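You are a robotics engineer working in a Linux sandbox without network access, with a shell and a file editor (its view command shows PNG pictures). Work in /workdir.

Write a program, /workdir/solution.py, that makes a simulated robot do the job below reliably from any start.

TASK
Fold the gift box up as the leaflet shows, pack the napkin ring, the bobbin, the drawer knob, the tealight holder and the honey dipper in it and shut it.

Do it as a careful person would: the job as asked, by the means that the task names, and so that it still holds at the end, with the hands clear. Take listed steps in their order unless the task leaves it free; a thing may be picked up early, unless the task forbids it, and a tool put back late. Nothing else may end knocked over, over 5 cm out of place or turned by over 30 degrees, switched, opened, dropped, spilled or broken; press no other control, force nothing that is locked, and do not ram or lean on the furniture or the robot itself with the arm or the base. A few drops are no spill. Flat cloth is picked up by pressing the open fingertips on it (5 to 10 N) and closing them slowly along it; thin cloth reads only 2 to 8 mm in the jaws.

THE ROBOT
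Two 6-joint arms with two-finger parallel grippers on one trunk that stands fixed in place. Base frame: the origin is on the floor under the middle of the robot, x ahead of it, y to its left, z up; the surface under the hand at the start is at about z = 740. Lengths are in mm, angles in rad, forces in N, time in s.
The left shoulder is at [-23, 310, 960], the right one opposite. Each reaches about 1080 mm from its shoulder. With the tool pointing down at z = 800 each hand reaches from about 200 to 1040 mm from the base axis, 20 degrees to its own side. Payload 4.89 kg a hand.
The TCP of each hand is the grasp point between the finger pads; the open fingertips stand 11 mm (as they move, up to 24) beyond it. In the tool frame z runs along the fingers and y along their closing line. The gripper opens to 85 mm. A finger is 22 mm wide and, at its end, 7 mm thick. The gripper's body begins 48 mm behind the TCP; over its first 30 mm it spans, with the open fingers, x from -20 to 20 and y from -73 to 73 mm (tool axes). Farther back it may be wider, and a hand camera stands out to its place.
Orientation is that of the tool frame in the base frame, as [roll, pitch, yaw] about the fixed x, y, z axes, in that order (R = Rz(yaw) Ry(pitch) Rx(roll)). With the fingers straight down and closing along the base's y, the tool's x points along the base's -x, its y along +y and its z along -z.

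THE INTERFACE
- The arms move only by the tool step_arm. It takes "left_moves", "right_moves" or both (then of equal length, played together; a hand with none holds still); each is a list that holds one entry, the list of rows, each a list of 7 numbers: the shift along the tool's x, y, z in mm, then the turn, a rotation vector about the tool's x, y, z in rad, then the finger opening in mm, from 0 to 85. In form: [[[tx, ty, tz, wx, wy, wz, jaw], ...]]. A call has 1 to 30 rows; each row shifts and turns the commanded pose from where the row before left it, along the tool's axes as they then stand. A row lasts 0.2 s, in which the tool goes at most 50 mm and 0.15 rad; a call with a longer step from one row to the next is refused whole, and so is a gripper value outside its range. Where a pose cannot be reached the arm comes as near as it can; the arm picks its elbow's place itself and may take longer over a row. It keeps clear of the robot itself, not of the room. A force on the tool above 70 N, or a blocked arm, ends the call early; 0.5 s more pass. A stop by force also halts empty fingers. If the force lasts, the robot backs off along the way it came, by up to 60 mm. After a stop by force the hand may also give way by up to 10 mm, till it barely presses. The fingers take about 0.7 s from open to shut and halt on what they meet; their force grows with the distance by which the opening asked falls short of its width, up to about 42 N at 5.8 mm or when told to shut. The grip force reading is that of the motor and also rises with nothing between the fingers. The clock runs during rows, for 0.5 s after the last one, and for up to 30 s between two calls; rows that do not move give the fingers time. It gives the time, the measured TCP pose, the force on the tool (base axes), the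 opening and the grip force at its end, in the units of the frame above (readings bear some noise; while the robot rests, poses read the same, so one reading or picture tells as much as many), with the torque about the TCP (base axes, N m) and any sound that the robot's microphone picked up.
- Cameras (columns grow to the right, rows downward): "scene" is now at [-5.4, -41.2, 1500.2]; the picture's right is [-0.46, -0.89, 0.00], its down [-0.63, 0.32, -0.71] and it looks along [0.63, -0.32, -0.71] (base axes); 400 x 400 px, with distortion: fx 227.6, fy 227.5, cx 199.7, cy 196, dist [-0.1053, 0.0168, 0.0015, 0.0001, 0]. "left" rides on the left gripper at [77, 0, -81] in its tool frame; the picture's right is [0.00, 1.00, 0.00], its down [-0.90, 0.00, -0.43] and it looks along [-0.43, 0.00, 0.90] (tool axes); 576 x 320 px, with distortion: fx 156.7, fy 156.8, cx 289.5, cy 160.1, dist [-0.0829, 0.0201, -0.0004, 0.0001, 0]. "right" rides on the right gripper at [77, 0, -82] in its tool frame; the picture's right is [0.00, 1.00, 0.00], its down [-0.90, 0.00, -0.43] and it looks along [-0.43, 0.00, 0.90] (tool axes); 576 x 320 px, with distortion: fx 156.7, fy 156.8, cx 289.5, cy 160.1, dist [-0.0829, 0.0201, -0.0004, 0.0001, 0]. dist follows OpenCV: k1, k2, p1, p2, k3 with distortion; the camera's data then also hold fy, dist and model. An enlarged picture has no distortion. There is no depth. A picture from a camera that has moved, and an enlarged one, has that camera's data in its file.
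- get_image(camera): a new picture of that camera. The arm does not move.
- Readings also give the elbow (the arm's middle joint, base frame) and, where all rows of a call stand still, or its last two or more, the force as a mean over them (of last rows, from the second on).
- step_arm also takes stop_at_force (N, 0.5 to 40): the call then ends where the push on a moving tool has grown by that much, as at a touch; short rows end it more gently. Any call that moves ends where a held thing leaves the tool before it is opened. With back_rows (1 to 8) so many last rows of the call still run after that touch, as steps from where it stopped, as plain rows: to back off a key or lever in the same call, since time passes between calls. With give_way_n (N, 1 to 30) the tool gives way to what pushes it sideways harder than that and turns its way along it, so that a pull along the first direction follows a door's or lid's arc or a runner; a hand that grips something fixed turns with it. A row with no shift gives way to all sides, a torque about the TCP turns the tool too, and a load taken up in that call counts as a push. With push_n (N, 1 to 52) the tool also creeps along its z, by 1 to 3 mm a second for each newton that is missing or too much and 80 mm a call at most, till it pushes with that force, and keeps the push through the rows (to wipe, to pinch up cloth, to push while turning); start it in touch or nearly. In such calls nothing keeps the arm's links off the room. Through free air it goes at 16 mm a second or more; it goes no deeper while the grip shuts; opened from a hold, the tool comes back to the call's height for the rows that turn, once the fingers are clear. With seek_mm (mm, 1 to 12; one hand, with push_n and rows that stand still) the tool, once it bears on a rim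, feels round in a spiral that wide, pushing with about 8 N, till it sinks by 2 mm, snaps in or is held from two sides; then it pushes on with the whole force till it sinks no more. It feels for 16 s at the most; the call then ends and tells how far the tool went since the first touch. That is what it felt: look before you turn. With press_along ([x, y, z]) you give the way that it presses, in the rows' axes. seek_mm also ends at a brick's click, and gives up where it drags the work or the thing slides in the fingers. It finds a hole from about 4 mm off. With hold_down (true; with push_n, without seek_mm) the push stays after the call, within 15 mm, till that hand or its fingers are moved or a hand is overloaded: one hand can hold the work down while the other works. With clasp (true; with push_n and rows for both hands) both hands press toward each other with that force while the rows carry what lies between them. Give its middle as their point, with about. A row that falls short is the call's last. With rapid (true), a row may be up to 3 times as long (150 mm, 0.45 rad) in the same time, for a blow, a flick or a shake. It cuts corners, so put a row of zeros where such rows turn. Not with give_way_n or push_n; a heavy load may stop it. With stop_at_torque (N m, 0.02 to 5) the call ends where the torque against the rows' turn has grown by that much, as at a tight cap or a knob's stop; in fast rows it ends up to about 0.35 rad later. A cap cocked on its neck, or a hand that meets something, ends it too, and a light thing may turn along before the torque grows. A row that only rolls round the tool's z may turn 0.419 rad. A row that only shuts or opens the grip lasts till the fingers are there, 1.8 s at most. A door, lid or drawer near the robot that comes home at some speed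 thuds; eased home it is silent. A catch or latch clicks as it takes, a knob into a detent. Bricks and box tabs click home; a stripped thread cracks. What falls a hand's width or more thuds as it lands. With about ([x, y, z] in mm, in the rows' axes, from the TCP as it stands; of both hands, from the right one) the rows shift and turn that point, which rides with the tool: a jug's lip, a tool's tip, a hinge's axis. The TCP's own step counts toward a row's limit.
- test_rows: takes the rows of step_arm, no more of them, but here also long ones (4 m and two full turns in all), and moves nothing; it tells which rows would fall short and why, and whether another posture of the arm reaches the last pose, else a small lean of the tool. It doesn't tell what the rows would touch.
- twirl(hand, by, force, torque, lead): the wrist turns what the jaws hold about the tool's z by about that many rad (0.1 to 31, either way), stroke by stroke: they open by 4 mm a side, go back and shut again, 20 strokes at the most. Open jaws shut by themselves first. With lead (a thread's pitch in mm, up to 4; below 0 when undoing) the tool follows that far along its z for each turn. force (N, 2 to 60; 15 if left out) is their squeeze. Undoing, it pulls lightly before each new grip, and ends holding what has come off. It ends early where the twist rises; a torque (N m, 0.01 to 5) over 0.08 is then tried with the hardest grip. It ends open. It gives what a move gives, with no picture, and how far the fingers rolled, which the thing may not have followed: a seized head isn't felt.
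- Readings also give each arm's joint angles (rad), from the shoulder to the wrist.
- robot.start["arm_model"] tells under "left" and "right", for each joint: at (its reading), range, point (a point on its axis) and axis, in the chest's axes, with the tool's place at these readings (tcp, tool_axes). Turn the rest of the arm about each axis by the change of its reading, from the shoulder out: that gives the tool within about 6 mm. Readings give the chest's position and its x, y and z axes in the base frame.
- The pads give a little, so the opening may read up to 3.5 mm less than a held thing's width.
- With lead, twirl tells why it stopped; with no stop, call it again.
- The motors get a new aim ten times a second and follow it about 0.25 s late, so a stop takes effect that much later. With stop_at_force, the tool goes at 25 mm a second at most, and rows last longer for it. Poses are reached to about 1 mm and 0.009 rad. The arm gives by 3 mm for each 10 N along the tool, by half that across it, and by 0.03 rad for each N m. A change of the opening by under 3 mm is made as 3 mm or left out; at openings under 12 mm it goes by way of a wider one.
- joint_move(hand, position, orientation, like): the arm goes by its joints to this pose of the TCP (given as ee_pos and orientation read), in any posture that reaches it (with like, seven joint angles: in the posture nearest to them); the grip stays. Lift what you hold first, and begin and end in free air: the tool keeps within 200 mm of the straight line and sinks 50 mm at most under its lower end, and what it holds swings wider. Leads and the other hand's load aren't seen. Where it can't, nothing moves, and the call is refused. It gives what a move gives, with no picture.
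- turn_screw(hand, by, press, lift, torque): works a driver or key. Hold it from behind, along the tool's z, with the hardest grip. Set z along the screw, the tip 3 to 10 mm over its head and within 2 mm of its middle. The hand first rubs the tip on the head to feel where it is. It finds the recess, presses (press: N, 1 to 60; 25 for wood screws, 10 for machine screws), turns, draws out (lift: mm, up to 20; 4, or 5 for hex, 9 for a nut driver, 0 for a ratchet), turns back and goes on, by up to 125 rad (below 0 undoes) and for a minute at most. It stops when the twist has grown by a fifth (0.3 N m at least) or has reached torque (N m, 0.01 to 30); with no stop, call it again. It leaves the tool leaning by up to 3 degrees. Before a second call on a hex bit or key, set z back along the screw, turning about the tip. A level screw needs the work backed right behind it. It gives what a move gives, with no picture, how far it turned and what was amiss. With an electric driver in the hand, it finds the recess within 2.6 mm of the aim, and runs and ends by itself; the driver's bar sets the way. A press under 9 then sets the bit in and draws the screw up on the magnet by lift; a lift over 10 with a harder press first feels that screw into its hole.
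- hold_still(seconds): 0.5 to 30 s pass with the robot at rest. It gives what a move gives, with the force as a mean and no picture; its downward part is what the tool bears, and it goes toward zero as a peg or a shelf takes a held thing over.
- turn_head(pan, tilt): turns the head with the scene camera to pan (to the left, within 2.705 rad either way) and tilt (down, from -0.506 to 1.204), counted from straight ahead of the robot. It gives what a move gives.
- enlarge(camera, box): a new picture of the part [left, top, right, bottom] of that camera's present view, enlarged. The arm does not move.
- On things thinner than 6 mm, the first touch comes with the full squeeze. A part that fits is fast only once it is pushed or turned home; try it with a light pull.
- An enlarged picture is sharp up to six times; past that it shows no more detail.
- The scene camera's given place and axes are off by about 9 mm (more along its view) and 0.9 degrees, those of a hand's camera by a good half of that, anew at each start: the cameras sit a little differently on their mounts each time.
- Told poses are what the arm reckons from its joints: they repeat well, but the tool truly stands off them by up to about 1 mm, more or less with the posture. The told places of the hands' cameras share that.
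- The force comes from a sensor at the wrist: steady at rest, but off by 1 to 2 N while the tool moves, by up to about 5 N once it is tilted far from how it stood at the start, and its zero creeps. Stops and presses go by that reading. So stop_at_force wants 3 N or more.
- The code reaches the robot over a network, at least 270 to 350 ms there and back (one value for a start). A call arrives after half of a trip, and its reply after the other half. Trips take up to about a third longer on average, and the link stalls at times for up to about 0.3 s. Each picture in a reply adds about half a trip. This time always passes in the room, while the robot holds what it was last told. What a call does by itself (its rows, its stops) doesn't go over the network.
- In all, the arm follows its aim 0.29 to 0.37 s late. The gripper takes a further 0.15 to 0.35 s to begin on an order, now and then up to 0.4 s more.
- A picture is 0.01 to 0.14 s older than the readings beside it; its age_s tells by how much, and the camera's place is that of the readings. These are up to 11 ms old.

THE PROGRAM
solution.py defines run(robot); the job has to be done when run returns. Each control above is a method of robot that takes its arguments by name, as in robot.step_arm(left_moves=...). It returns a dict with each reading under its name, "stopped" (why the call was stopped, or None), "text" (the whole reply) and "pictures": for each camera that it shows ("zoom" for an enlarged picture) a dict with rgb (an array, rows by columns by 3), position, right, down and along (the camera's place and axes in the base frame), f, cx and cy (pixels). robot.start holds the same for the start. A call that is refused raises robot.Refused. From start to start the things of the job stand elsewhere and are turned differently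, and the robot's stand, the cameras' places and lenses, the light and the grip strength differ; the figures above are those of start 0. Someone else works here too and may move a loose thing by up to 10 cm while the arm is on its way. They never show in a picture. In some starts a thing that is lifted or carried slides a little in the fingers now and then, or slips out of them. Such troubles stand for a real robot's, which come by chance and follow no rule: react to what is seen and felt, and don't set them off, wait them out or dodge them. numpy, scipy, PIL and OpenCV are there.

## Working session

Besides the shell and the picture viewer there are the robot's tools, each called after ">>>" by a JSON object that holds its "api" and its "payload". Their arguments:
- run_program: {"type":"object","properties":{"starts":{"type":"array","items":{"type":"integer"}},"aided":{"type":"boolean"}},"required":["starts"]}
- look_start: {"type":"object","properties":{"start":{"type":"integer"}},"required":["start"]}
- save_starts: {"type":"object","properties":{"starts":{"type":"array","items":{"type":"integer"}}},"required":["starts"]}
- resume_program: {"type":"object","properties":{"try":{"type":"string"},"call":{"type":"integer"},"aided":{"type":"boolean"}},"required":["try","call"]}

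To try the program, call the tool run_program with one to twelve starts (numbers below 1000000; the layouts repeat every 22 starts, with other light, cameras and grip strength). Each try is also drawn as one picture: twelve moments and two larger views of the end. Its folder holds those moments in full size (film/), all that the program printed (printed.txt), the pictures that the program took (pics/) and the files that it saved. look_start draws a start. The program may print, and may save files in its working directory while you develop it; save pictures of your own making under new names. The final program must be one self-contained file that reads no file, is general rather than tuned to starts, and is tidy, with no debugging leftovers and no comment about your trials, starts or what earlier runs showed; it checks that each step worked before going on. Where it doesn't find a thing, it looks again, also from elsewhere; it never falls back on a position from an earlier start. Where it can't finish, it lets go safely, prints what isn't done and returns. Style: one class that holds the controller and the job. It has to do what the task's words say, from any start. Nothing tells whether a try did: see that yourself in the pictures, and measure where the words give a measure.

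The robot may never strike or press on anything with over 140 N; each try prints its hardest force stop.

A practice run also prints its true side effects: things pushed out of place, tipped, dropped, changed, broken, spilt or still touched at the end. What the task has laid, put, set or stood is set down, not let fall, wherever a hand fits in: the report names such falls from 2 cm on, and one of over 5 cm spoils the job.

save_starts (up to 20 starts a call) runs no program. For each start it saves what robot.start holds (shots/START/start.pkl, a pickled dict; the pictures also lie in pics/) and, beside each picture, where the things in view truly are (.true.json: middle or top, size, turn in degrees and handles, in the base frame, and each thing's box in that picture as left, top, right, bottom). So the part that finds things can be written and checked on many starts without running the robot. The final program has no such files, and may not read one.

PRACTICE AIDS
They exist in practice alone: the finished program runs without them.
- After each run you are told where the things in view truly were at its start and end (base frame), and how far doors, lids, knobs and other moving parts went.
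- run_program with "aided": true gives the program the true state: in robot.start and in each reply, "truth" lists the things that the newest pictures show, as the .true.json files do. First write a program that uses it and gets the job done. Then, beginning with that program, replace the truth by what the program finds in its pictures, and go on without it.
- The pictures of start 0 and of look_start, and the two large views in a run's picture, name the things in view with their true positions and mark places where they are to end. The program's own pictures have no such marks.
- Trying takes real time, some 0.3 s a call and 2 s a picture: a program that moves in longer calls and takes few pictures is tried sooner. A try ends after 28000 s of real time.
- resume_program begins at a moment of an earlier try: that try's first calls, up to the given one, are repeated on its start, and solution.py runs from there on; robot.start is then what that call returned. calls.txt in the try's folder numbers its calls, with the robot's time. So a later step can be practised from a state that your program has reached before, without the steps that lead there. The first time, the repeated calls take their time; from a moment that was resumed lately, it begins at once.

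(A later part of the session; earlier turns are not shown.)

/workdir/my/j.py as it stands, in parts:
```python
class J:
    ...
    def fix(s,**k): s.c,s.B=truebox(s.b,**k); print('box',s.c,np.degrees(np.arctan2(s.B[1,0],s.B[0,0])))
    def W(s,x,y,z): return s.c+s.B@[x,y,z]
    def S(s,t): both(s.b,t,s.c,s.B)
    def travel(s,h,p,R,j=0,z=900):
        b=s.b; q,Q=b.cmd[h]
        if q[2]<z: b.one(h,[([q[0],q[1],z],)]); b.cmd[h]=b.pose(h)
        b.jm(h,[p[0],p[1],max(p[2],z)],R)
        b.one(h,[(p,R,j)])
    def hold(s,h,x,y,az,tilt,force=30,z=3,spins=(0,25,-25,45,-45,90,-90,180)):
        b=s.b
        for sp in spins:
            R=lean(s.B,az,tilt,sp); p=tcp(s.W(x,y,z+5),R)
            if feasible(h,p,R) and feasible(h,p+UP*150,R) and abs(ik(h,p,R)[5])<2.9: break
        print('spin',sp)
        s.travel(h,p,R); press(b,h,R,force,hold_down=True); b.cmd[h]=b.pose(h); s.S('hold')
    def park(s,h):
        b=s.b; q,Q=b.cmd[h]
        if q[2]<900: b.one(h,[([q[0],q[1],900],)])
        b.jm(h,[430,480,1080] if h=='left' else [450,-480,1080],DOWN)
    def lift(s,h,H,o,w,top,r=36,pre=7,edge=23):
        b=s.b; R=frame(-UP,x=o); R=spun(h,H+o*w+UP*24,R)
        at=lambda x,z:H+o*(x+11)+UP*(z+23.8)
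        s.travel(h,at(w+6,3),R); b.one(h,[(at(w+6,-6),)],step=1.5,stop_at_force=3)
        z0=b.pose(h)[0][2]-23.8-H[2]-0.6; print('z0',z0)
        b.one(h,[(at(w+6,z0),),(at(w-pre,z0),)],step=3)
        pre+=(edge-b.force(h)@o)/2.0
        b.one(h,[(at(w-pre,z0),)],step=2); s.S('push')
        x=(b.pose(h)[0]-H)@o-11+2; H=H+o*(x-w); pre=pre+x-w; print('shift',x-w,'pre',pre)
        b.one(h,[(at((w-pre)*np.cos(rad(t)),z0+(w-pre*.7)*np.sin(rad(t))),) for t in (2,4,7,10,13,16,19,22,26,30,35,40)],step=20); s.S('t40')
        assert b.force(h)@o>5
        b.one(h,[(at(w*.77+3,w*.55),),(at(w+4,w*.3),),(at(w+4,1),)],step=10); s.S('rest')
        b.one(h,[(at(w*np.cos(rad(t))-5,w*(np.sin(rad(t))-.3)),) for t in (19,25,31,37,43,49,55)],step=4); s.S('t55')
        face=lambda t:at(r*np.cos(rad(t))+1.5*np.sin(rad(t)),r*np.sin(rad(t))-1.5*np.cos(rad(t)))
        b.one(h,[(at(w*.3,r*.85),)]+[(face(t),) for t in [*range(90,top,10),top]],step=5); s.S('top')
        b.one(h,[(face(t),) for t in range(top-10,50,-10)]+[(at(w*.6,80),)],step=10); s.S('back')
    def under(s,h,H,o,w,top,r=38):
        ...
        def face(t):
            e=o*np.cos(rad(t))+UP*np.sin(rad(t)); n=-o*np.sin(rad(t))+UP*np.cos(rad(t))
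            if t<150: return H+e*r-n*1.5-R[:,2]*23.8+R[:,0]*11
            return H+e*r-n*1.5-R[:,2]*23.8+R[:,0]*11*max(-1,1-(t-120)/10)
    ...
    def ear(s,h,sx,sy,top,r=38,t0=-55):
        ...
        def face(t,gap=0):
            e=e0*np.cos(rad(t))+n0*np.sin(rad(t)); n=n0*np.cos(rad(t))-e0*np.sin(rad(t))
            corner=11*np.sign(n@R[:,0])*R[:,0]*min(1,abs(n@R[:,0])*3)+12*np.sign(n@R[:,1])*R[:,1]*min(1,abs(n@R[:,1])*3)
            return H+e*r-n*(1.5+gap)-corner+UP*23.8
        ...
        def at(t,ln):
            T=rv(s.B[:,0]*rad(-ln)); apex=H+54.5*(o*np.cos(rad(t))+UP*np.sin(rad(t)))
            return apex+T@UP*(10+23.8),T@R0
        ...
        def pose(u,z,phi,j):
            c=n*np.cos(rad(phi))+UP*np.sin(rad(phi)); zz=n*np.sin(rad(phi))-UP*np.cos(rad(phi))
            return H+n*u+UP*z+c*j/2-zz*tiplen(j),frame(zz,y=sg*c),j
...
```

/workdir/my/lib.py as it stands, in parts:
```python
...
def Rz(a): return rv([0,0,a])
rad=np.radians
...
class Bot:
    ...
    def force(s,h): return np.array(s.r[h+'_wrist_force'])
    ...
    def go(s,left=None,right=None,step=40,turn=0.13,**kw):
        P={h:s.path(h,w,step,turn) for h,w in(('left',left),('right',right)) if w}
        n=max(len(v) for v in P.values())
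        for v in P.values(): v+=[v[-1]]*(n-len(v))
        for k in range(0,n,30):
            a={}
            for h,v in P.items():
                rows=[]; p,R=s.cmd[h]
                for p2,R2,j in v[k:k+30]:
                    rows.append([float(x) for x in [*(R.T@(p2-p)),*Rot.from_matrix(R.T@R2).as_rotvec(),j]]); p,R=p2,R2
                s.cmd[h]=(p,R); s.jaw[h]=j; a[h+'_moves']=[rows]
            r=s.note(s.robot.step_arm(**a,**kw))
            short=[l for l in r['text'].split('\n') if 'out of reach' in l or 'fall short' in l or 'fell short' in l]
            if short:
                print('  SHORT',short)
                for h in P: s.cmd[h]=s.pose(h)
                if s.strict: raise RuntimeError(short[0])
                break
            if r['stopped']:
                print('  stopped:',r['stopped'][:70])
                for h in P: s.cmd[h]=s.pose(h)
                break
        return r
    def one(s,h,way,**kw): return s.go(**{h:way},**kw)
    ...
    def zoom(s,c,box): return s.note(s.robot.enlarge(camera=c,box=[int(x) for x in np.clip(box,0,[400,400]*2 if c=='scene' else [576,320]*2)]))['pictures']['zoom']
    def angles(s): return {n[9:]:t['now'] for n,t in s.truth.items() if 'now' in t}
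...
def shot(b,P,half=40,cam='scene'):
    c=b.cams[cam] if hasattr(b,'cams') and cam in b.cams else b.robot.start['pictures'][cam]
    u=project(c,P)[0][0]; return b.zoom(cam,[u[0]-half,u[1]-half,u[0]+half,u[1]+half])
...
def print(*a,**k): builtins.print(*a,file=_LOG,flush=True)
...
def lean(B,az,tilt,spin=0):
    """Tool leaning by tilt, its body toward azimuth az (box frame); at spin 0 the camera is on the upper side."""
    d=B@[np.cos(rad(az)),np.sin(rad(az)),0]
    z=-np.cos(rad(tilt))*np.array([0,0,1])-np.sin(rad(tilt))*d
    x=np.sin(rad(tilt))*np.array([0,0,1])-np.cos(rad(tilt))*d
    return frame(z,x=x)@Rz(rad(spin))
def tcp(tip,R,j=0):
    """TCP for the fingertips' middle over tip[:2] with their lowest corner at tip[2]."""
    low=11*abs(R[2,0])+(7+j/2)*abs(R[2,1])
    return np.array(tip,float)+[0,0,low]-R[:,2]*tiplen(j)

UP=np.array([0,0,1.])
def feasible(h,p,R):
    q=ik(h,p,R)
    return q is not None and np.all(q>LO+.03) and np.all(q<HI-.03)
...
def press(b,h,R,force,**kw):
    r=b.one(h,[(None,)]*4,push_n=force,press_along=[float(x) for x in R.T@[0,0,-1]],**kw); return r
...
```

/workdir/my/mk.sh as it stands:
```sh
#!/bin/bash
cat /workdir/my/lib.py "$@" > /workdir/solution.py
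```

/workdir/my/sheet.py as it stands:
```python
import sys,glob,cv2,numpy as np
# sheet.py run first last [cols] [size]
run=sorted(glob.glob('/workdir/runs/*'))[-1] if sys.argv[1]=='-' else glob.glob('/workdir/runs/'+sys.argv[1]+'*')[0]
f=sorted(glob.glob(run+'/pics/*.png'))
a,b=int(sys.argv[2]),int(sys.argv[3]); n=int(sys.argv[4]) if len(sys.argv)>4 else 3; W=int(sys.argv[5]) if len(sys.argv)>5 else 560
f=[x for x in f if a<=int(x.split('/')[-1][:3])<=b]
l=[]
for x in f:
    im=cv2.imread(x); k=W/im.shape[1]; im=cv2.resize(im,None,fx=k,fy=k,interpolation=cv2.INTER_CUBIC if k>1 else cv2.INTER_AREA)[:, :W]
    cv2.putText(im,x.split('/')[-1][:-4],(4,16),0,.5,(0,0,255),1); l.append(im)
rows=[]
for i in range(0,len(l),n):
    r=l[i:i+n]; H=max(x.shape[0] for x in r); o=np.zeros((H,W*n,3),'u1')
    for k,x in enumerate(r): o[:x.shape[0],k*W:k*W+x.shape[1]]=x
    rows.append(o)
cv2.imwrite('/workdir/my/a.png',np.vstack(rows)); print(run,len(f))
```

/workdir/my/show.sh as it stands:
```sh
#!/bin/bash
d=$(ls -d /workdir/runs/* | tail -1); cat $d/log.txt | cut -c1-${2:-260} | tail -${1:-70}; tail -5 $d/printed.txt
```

View /workdir/my/a.png

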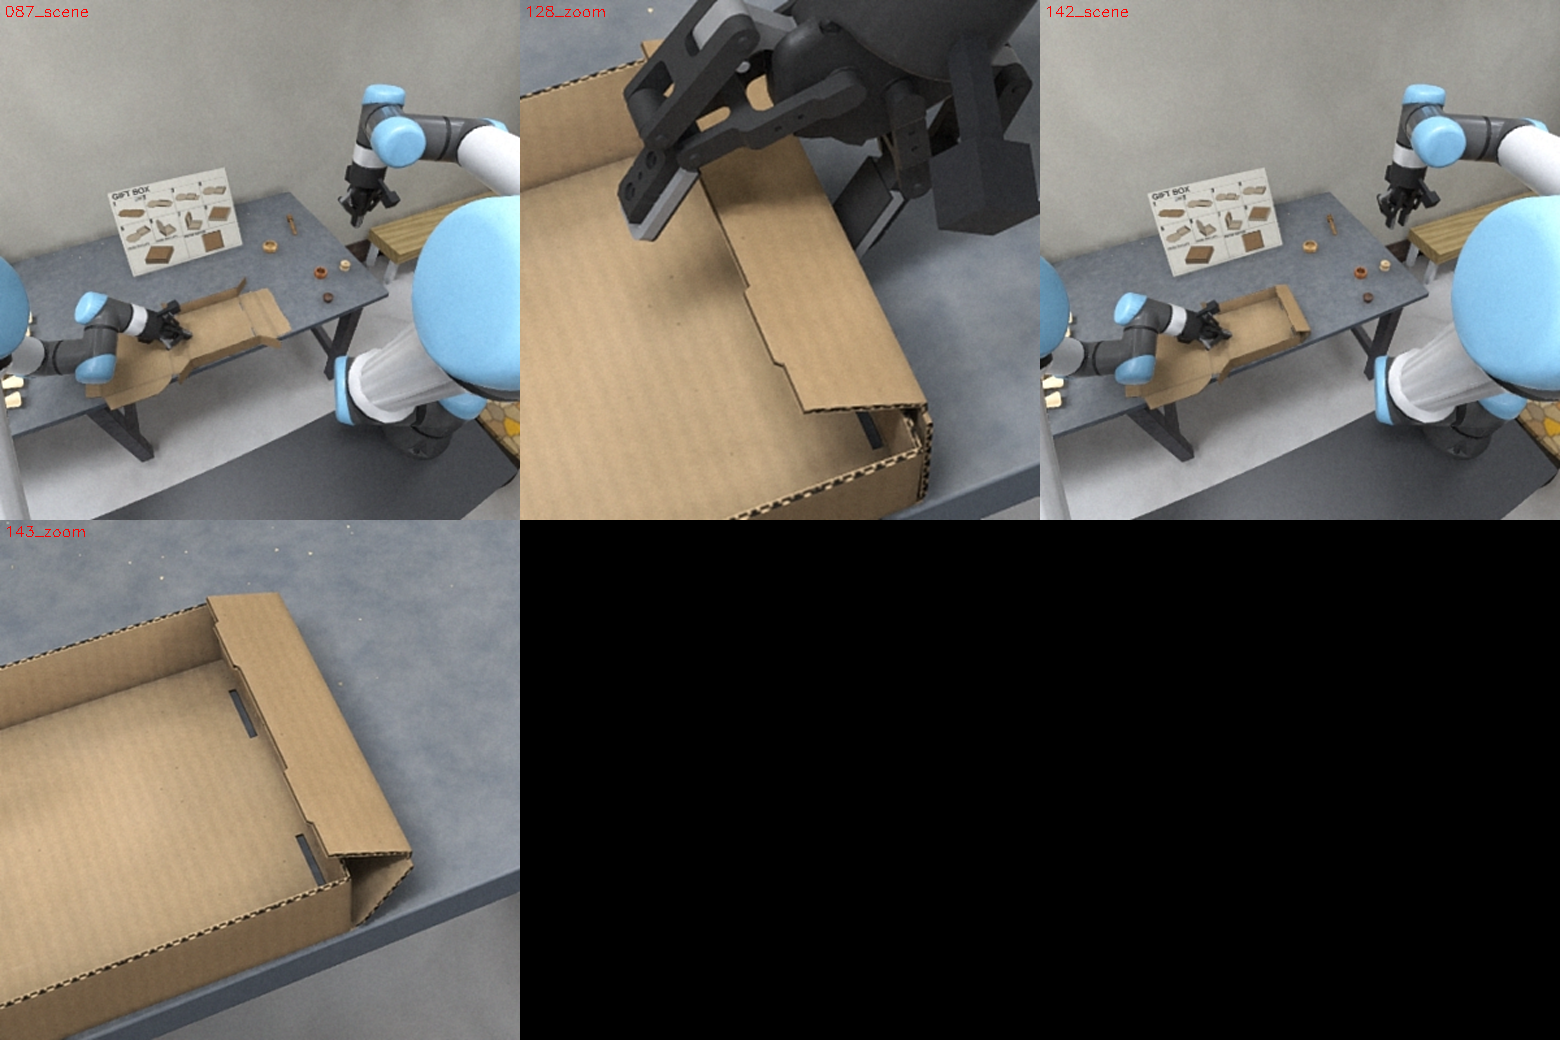

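```bash
cd /workdir; tail -28 runs/027_start15/calls.txt | tr '\n' ';'
```

```text
84 195.4 s step_arm;85 200.3 s step_arm;86 204.3 s step_arm;87 207.1 s joint_move;88 208.9 s step_arm;89 212.0 s step_arm;90 215.2 s step_arm;91 217.4 s step_arm;92 220.1 s step_arm;93 221.3 s step_arm;94 223.2 s joint_move;95 225.2 s step_arm;96 226.9 s step_arm;97 230.9 s step_arm;98 231.2 s enlarge;99 233.7 s step_arm;100 236.6 s step_arm;101 238.1 s step_arm;102 239.6 s step_arm;103 241.1 s step_arm;104 243.4 s step_arm;105 245.2 s step_arm;106 246.7 s step_arm;107 248.1 s step_arm;108 249.4 s step_arm;109 252.2 s joint_move;110 252.6 s get_image;111 253.1 s enlarge;
```

```bash
cd /workdir/my; sed -i "s/print('  stopped:',r\['stopped'\]\[:70\])/print('  stopped:',r['stopped'][:260])/" lib.py
python3 - <<'EOF'
s=open('j.py').read()
s=s.replace("b.one(h,[(face(t),) for t in range(top-10,50,-10)]+[(at(w*.6,80),)],step=10); s.S('back')","b.one(h,[(face(t),) for t in range(top-15,70,-15)]+[(at(w*.4,80),)],step=14); s.S('back')")
open('j.py','w').write(s)
EOF
cat > e13.py <<'EOF'
def run(robot):
    s=J(robot); b=s.b; h='right'
    s.c,s.B=np.array([521.,-107.5,740]),Rz(rad(-1.05))
    p,R=b.cmd[h]
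    b.one(h,[(p,R,0),(None,),(None,)]); s.S('hard'); print(b.r[h+'_opening'],b.r[h+'_finger_force'])
    for d in (4,8,12,16,20):
        b.one(h,[(p-UP*d,R,0),(None,)],step=2); s.S('down%d'%d); print(b.r[h+'_opening'],b.r[h+'_finger_force'],b.r['text'][-200:] if 'ound' in b.r['text'] else '')
        if b.force(h)[2]>48: break
    shot(b,s.W(0,-100,20),25) if 0 else s.fix()
    shot(b,s.W(0,-100,20),25)
    b.one(h,[(b.cmd[h][0],R,30),(p,),(None,)]); s.S('open')
    b.one(h,[(p+UP*70,R,30)]); s.S('off')
    s.park(h); s.fix(); shot(b,s.W(0,-100,20),25); s.S('parked')
    if b.angles()['front wall']<80: return
    s.park('left'); s.hold('right',0,0,270,35,25)
    s.ear('left',1,1,160); s.ear('left',-1,1,160)
    s.park('left'); s.fix(); s.hold('right',-30,235,240,35,50)
    s.lift('left',s.W(92,246,1.5),s.B[:,0],38,185,r=29,edge=28)
    s.park('left'); s.fix(); s.hold('right',0,240,270,35,50)
    s.lift('left',s.W(0,342.6,1.5),s.B[:,1],39.4,185,r=29,edge=28)
    s.park('left'); s.park('right'); s.fix(); s.hold('left',30,230,70,35,25)
    s.under('right',s.W(-92,230,1.5),-s.B[:,0],38,185,r=29)
    s.park('right'); s.park('left'); s.fix(); shot(b,s.W(0,120,20),70)
EOF
./mk.sh j.py e13.py
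```

```text
(no output)
```

>>> {"api": "resume_program", "payload": {"try": "027_start15", "call": 104, "aided": true}}

```text
start 15: the program ran to its end; ended at 264 s after 14 calls; force stops 0; side effects: gift box is still touched; picture: runs/028_start15/film.png
truly, at the start (base frame, mm): gift box middle [572.0, -210.0, 741.0], turned 2.0 degrees; napkin ring middle [588.0, -507.0, 751.0], turned -19.0 degrees; gift box inside top [572.0, -208.0, 743.0], turned 2.0 degrees; bobbin middle [582.0, -606.0, 752.0], turned -6.0 degrees; drawer knob middle [480.0, -468.0, 752.0], turned -158.0 degrees; tealight holder middle [787.0, -406.0, 751.0], turned -83.0 degrees; honey dipper middle [879.0, -550.0, 751.0], turned -16.0 degrees; gift box left front ear middle [457.0, -342.0, 741.0], turned to -0.0 degrees (shut 90.0, open 0.0); gift box back wall middle [567.0, -84.0, 741.0], turned to -0.0 degrees (shut 90.0, open 0.0); gift box lid middle [563.0, 36.0, 741.0], turned to 0.0 degrees (shut 90.0, open 0.0); gift box inner wall middle [579.0, -390.0, 741.0], turned to 0.0 degrees (shut 90.0, open 0.0); gift box left lid wing middle [452.0, 35.0, 741.0], turned to 0.0 degrees (shut 90.0, open 0.0); gift box left back ear middle [447.0, -90.0, 741.0], turned to 0.0 degrees (shut 90.0, open 0.0); gift box right lid wing middle [673.0, 44.0, 741.0], turned to 0.0 degrees (shut 90.0, open 0.0); gift box right back ear middle [688.0, -80.0, 741.0], turned to 0.0 degrees (shut 90.0, open 0.0); gift box wall top middle [578.0, -363.0, 741.0], turned to 0.0 degrees (shut 90.0, open 0.0)
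truly, at the end (base frame, mm): gift box middle [521.0, -107.0, 741.0], turned -1.0 degrees; napkin ring middle [588.0, -507.0, 751.0], turned -19.0 degrees; gift box inside top [521.0, -106.0, 743.0], turned -1.0 degrees; bobbin middle [582.0, -606.0, 752.0], turned -6.0 degrees; drawer knob middle [480.0, -468.0, 752.0], turned -158.0 degrees; tealight holder middle [787.0, -406.0, 751.0], turned -83.0 degrees; honey dipper middle [879.0, -550.0, 751.0], turned -16.0 degrees; gift box back wall middle [524.0, 18.0, 742.0], turned to 0.2 degrees (shut 90.0, open 0.0); gift box right back ear middle [639.0, 9.0, 765.0], turned to -41.4 degrees (shut 90.0, open 0.0); gift box left back ear middle [410.0, 14.0, 765.0], turned to -38.2 degrees (shut 90.0, open 0.0); gift box right side middle [619.0, -109.0, 766.0], turned to 88.0 degrees (shut 90.0, open 0.0); gift box left side middle [424.0, -105.0, 766.0], turned to 88.0 degrees (shut 90.0, open 0.0); gift box lid middle [526.0, 139.0, 742.0], turned to -0.2 degrees (shut 90.0, open 0.0); gift box right lid wing middle [637.0, 140.0, 742.0], turned to 0.1 degrees (shut 90.0, open 0.0); gift box left lid wing middle [415.0, 144.0, 742.0], turned to 0.0 degrees (shut 90.0, open 0.0); gift box inner wall middle [519.0, -217.0, 793.0], turned to 77.8 degrees (shut 90.0, open 0.0)
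truly, parts that move: gift box left front ear turns from 90 (shut) to 0 (open) degrees: -0 at the start, -38.2 to 143.9 on the way, 85.7 at the end; gift box back wall turns from 90 (shut) to 0 (open) degrees: -0 at the start, -0 to 0.2 on the way, 0.2 at the end; gift box lid turns from 90 (shut) to 0 (open) degrees: 0 at the start, -0.2 to 0 on the way, -0.2 at the end; gift box inner wall turns from 90 (shut) to 0 (open) degrees: 0 at the start, 0 to 148.9 on the way, 77.8 at the end; gift box left lid wing turns from 90 (shut) to 0 (open) degrees: 0 at the start, 0 to 0 on the way, 0 at the end; gift box left back ear turns from 90 (shut) to 0 (open) degrees: 0 at the start, -38.2 to 0 on the way, -38.2 at the end; gift box right lid wing turns from 90 (shut) to 0 (open) degrees: 0 at the start, 0 to 0.1 on the way, 0.1 at the end; gift box right back ear turns from 90 (shut) to 0 (open) degrees: 0 at the start, -41.4 to 0 on the way, -41.4 at the end
```

```bash
cd /workdir; my/show.sh 70 360 | sed "s/'//g"; python3 my/sheet.py - 1 999 3 520
```

```text
hard L [ 0.3 95.9 27.2] F [ 0.   3.9 40. ] R [ -0.2 -98.1  37.8] F [-0.3 -1.5  4.9] box [-0.   0.5  1. ] -1.0 0 {inner wall: 121.0, front wall: 90.6, wall top: 58.3, left front ear: 90.0, right front ear: 90.0, right back ear: -41.4, left back ear: -38.2, right side: 87.7}
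9.2 24.3
down4 L [ 0.3 95.9 27.2] F [ 0.5  3.9 39.9] R [ -0.1 -98.1  37.8] F [-2.2 -2.5 12.9] box [-0.   0.5  1. ] -1.0 0 {inner wall: 120.5, front wall: 90.5, wall top: 58.9, left front ear: 90.0, right front ear: 90.0, right back ear: -41.4, left back ear: -38.2, right side: 87.8}
9.2 24.2 
down8 L [ 0.3 95.9 27.2] F [ 1.1  3.6 39.7] R [ -0.1 -98.1  37.7] F [-4.7 -3.1 23.4] box [-0.   0.5  1. ] -1.0 0 {inner wall: 119.9, front wall: 90.5, wall top: 59.5, left front ear: 90.0, right front ear: 90.0, right back ear: -41.4, left back ear: -38.2, right side: 87.9}
9.2 24.2 
down12 L [ 0.3 95.9 27.2] F [ 1.4  3.4 39.5] R [  0.6 -97.9  35.3] F [-4.2 -3.5 28.1] box [-0.   0.5  1. ] -1.0 0 {inner wall: 119.3, front wall: 90.5, wall top: 60.2, left front ear: 90.0, right front ear: 90.0, right back ear: -41.4, left back ear: -38.2, right side: 87.9}
9.2 24.2 
down16 L [ 0.3 95.9 27.2] F [ 0.9  3.3 39.7] R [  1.  -98.   31.3] F [-2.2 -2.6 28.9] box [-0.   0.5  1. ] -1.0 0 {inner wall: 118.9, front wall: 90.5, wall top: 60.6, left front ear: 90.0, right front ear: 90.0, right back ear: -41.4, left back ear: -38.2, right side: 88.0}
9.2 24.5 
down20 L [ 0.3 95.9 27.2] F [ 1.1  3.4 39.7] R [  1.3 -98.2  27.9] F [-2.5 -3.  27.8] box [-0.   0.5  1. ] -1.0 0 {inner wall: 118.6, front wall: 90.5, wall top: 61.0, left front ear: 89.9, right front ear: 89.9, right back ear: -41.4, left back ear: -38.2, right side: 88.0}
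9.2 24.6 
box [ 521.4 -107.4  740. ] -0.8823851686888924
open L [ 0.3 95.8 27.2] F [-0.1  3.6 40.3] R [ -0.8 -97.3  36.5] F [0.1 1.9 0.5] box [-0.4  0.4  1. ] -1.0 0 {inner wall: 115.3, front wall: 89.3, wall top: 46.1, left front ear: 89.5, right front ear: 89.5, right back ear: -41.4, left back ear: -38.2, right side: 88.0}
off L [ 0.2 95.8 27.2] F [ 0.3  3.6 40.1] R [ -1.  -97.9 106.6] F [0.8 0.8 0.2] box [-0.4  0.4  1. ] -1.0 0 {inner wall: 78.0, front wall: 51.2, wall top: 32.8, left front ear: 85.7, right front ear: 85.7, right back ear: -41.4, left back ear: -38.2, right side: 88.0}
box [ 521.2 -107.2  740. ] -1.0999044588566786
parked L [ 0.1 95.6 27.2] F [-2.1  4.7 40.8] R [ -64.9 -374.2  340.4] F [-0.2 -0.1  0.2] box [-0.2  0.2  1. ] -1.0 0 {inner wall: 77.8, front wall: 51.1, wall top: 32.8, left front ear: 85.7, right front ear: 85.7, right back ear: -41.4, left back ear: -38.2, right side: 88.0, left side: 88.0}
/workdir/runs/028_start15 4
```

```bash
cd /workdir; ls runs/028_start15/pics; python3 - <<'EOF'
import cv2,glob,numpy as np
f=sorted(glob.glob('runs/028_start15/pics/*zoom.png'))
cv2.imwrite('my/a.png',np.hstack([cv2.resize(cv2.imread(x),None,fx=2,fy=2,interpolation=cv2.INTER_CUBIC) for x in f]))
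EOF
```

```text
145_scene.json
145_scene.png
146_zoom.json
146_zoom.png
151_scene.json
151_scene.png
152_zoom.json
152_zoom.png
```

View /workdir/my/a.png

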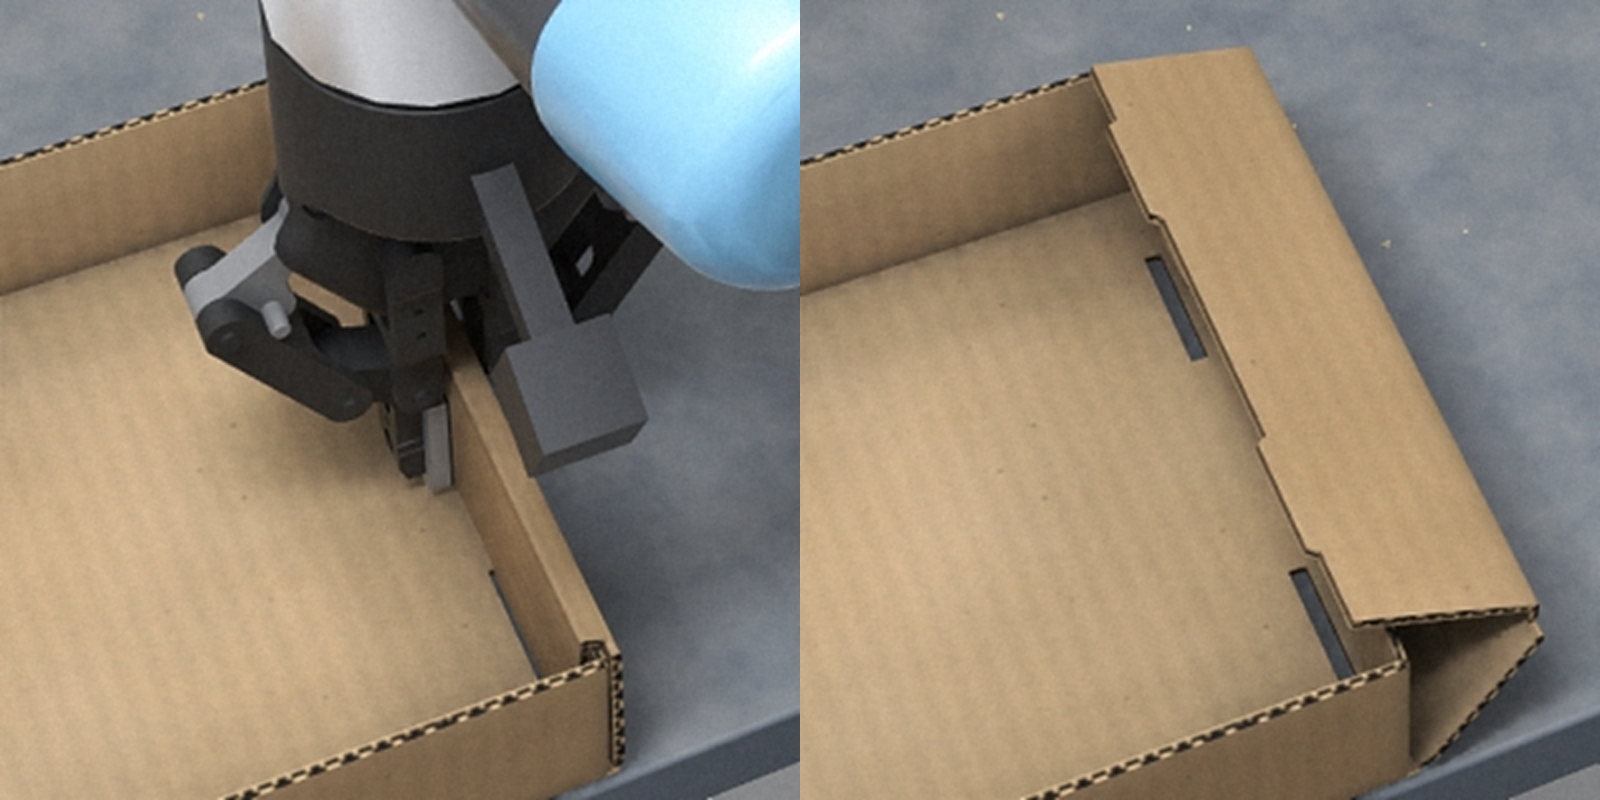

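```bash
cd /workdir/my; python3 - <<'EOF'
s=open('e13.py').read()
a=s.index("    b.one(h,[(p,R,0),(None,)"); c=s.index("    b.one(h,[(b.cmd[h][0],R,30)")
s=s[:a]+'''    RL=lean(s.B,25,35,0)
    for sp in (0,30,-30,180):
        RL=lean(s.B,25,35,sp); P=s.W(72,-97,62); pl=tcp(P,RL)
        low=pl+RL[:,2]*23.8-RL[:,0]*11*np.sign(RL[2,0]); pl=pl+(P-low)*[1,1,0]
        if feasible('left',pl,RL): break
    print('spin',sp)
    s.travel('left',pl,RL)
    for f in (10,20,30,40,50):
        press(b,'left',RL,f,hold_down=True); s.S('press%d'%f); print(b.r[h+'_opening'],b.r[h+'_finger_force'])
        if 'lick' in b.r['text']: break
    b.cmd['left']=b.pose('left')
    s.fix(); shot(b,s.W(0,-100,20),25)
    b.one('left',[(b.cmd['left'][0]+UP*60,)]); s.S('leftoff')
'''+s[c:]
open('e14.py','w').write(s)
EOF
./mk.sh j.py e14.py
```

```text
(no output)
```

>>> {"api": "resume_program", "payload": {"try": "027_start15", "call": 104, "aided": true}}

```text
start 15: the program crashed; ended at 246 s after 2 calls; force stops 0; side effects: gift box front is still touched; gift box inner is still touched; picture: runs/029_start15/film.png
truly, at the start (base frame, mm): gift box middle [572.0, -210.0, 741.0], turned 2.0 degrees; napkin ring middle [588.0, -507.0, 751.0], turned -19.0 degrees; gift box inside top [572.0, -208.0, 743.0], turned 2.0 degrees; bobbin middle [582.0, -606.0, 752.0], turned -6.0 degrees; drawer knob middle [480.0, -468.0, 752.0], turned -158.0 degrees; tealight holder middle [787.0, -406.0, 751.0], turned -83.0 degrees; honey dipper middle [879.0, -550.0, 751.0], turned -16.0 degrees; gift box left front ear middle [457.0, -342.0, 741.0], turned to -0.0 degrees (shut 90.0, open 0.0); gift box back wall middle [567.0, -84.0, 741.0], turned to -0.0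 degrees (shut 90.0, open 0.0); gift box lid middle [563.0, 36.0, 741.0], turned to 0.0 degrees (shut 90.0, open 0.0); gift box inner wall middle [579.0, -390.0, 741.0], turned to 0.0 degrees (shut 90.0, open 0.0); gift box left lid wing middle [452.0, 35.0, 741.0], turned to 0.0 degrees (shut 90.0, open 0.0); gift box left back ear middle [447.0, -90.0, 741.0], turned to 0.0 degrees (shut 90.0, open 0.0); gift box right lid wing middle [673.0, 44.0, 741.0], turned to 0.0 degrees (shut 90.0, open 0.0); gift box right back ear middle [688.0, -80.0, 741.0], turned to 0.0 degrees (shut 90.0, open 0.0); gift box wall top middle [578.0, -363.0, 741.0], turned to 0.0 degrees (shut 90.0, open 0.0)
truly, at the end (base frame, mm): gift box middle [522.0, -107.0, 741.0], turned -1.0 degrees; napkin ring middle [588.0, -507.0, 751.0], turned -19.0 degrees; gift box inside top [522.0, -105.0, 743.0], turned -1.0 degrees; bobbin middle [582.0, -606.0, 752.0], turned -6.0 degrees; drawer knob middle [480.0, -468.0, 752.0], turned -158.0 degrees; tealight holder middle [787.0, -406.0, 751.0], turned -83.0 degrees; honey dipper middle [879.0, -550.0, 751.0], turned -16.0 degrees; gift box inner wall middle [520.0, -202.0, 769.0], turned to 120.3 degrees (shut 90.0, open 0.0); gift box front wall middle [520.0, -208.0, 766.0], turned to 90.5 degrees (shut 90.0, open 0.0); gift box wall top middle [520.0, -205.0, 791.0], turned to 58.9 degrees (shut 90.0, open 0.0); gift box left front ear middle [452.0, -204.0, 767.0], turned to 90.0 degrees (shut 90.0, open 0.0); gift box right front ear middle [588.0, -206.0, 767.0], turned to 90.0 degrees (shut 90.0, open 0.0); gift box left side middle [424.0, -105.0, 766.0], turned to 87.8 degrees (shut 90.0, open 0.0); gift box right side middle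 [619.0, -109.0, 766.0], turned to 87.8 degrees (shut 90.0, open 0.0); gift box back wall middle [524.0, 19.0, 742.0], turned to 0.0 degrees (shut 90.0, open 0.0); gift box left back ear middle [410.0, 14.0, 765.0], turned to -38.2 degrees (shut 90.0, open 0.0)
truly, parts that move: gift box left front ear turns from 90 (shut) to 0 (open) degrees: -0 at the start, -0 to 90 on the way, 90 at the end; gift box back wall turns from 90 (shut) to 0 (open) degrees: -0 at the start, -0 to -0 on the way, 0 at the end; gift box lid turns from 90 (shut) to 0 (open) degrees: 0 at the start, 0 to 0 on the way, 0 at the end; gift box inner wall turns from 90 (shut) to 0 (open) degrees: 0 at the start, 0 to 122 on the way, 120.3 at the end; gift box left lid wing turns from 90 (shut) to 0 (open) degrees: 0 at the start, 0 to 0 on the way, 0 at the end; gift box left back ear turns from 90 (shut) to 0 (open) degrees: 0 at the start, -38.2 to 0 on the way, -38.2 at the end; gift box right lid wing turns from 90 (shut) to 0 (open) degrees: 0 at the start, 0 to 0 on the way, 0 at the end; gift box right back ear turns from 90 (shut) to 0 (open) degrees: 0 at the start, -41.4 to 0 on the way, -41.4 at the end
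Traceback (most recent call last):
  File "solution.py", line 296, in run
    s.travel('left',pl,RL)
    ~~~~~~~~^^^^^^^^^^^^^^
  File "solution.py", line 207, in travel
    b.jm(h,[p[0],p[1],max(p[2],z)],R)
    ~~~~^^^^^^^^^^^^^^^^^^^^^^^^^^^^^
  File "solution.py", line 68, in jm
    r=s.note(s.robot.joint_move(**a)); s.cmd[h]=(np.array(p,float),R); return r
             ~~~~~~~~~~~~~~~~~~^^^^^
Refused: it found no way there; nothing moved
```

```bash
cd /workdir; my/show.sh 70 400 | sed "s/'//g"; cat > my/z.py <<'EOF'
import sys,glob,cv2,numpy as np
# z.py pattern cols width [run]
run=sorted(glob.glob('/workdir/runs/*'))[-1] if len(sys.argv)<5 else glob.glob('/workdir/runs/'+sys.argv[4]+'*')[0]
f=sorted(glob.glob(run+'/pics/*'+sys.argv[1]+'.png')); n=int(sys.argv[2]); W=int(sys.argv[3]); l=[]
for x in f:
    im=cv2.imread(x); k=W/im.shape[1]; im=cv2.resize(im,None,fx=k,fy=k,interpolation=cv2.INTER_CUBIC if k>1 else cv2.INTER_AREA)[:, :W]
    cv2.putText(im,x.split('/')[-1][:-4],(4,16),0,.5,(0,0,255),1); l.append(im)
rows=[]
for i in range(0,len(l),n):
    r=l[i:i+n]; H=max(x.shape[0] for x in r); o=np.zeros((H,W*n,3),'u1')
    for k,x in enumerate(r): o[:x.shape[0],k*W:k*W+x.shape[1]]=x
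    rows.append(o)
cv2.imwrite('/workdir/my/a.png',np.vstack(rows)); print(run,len(f))
EOF
python3 my/z.py zoom 3 520
```

```text
spin 0
           ~~~~~~~~~~~~^^
Refused: it found no way there; nothing movedTraceback (most recent call last):
  File "/workdir/my/z.py", line 13, in <module>
    cv2.imwrite('/workdir/my/a.png',np.vstack(rows)); print(run,len(f))
                                    ~~~~~~~~~^^^^^^
    return _nx.concatenate(arrs, 0, dtype=dtype, casting=casting)
           ~~~~~~~~~~~~~~~^^^^^^^^^^^^^^^^^^^^^^^^^^^^^^^^^^^^^^^
ValueError: need at least one array to concatenate
```

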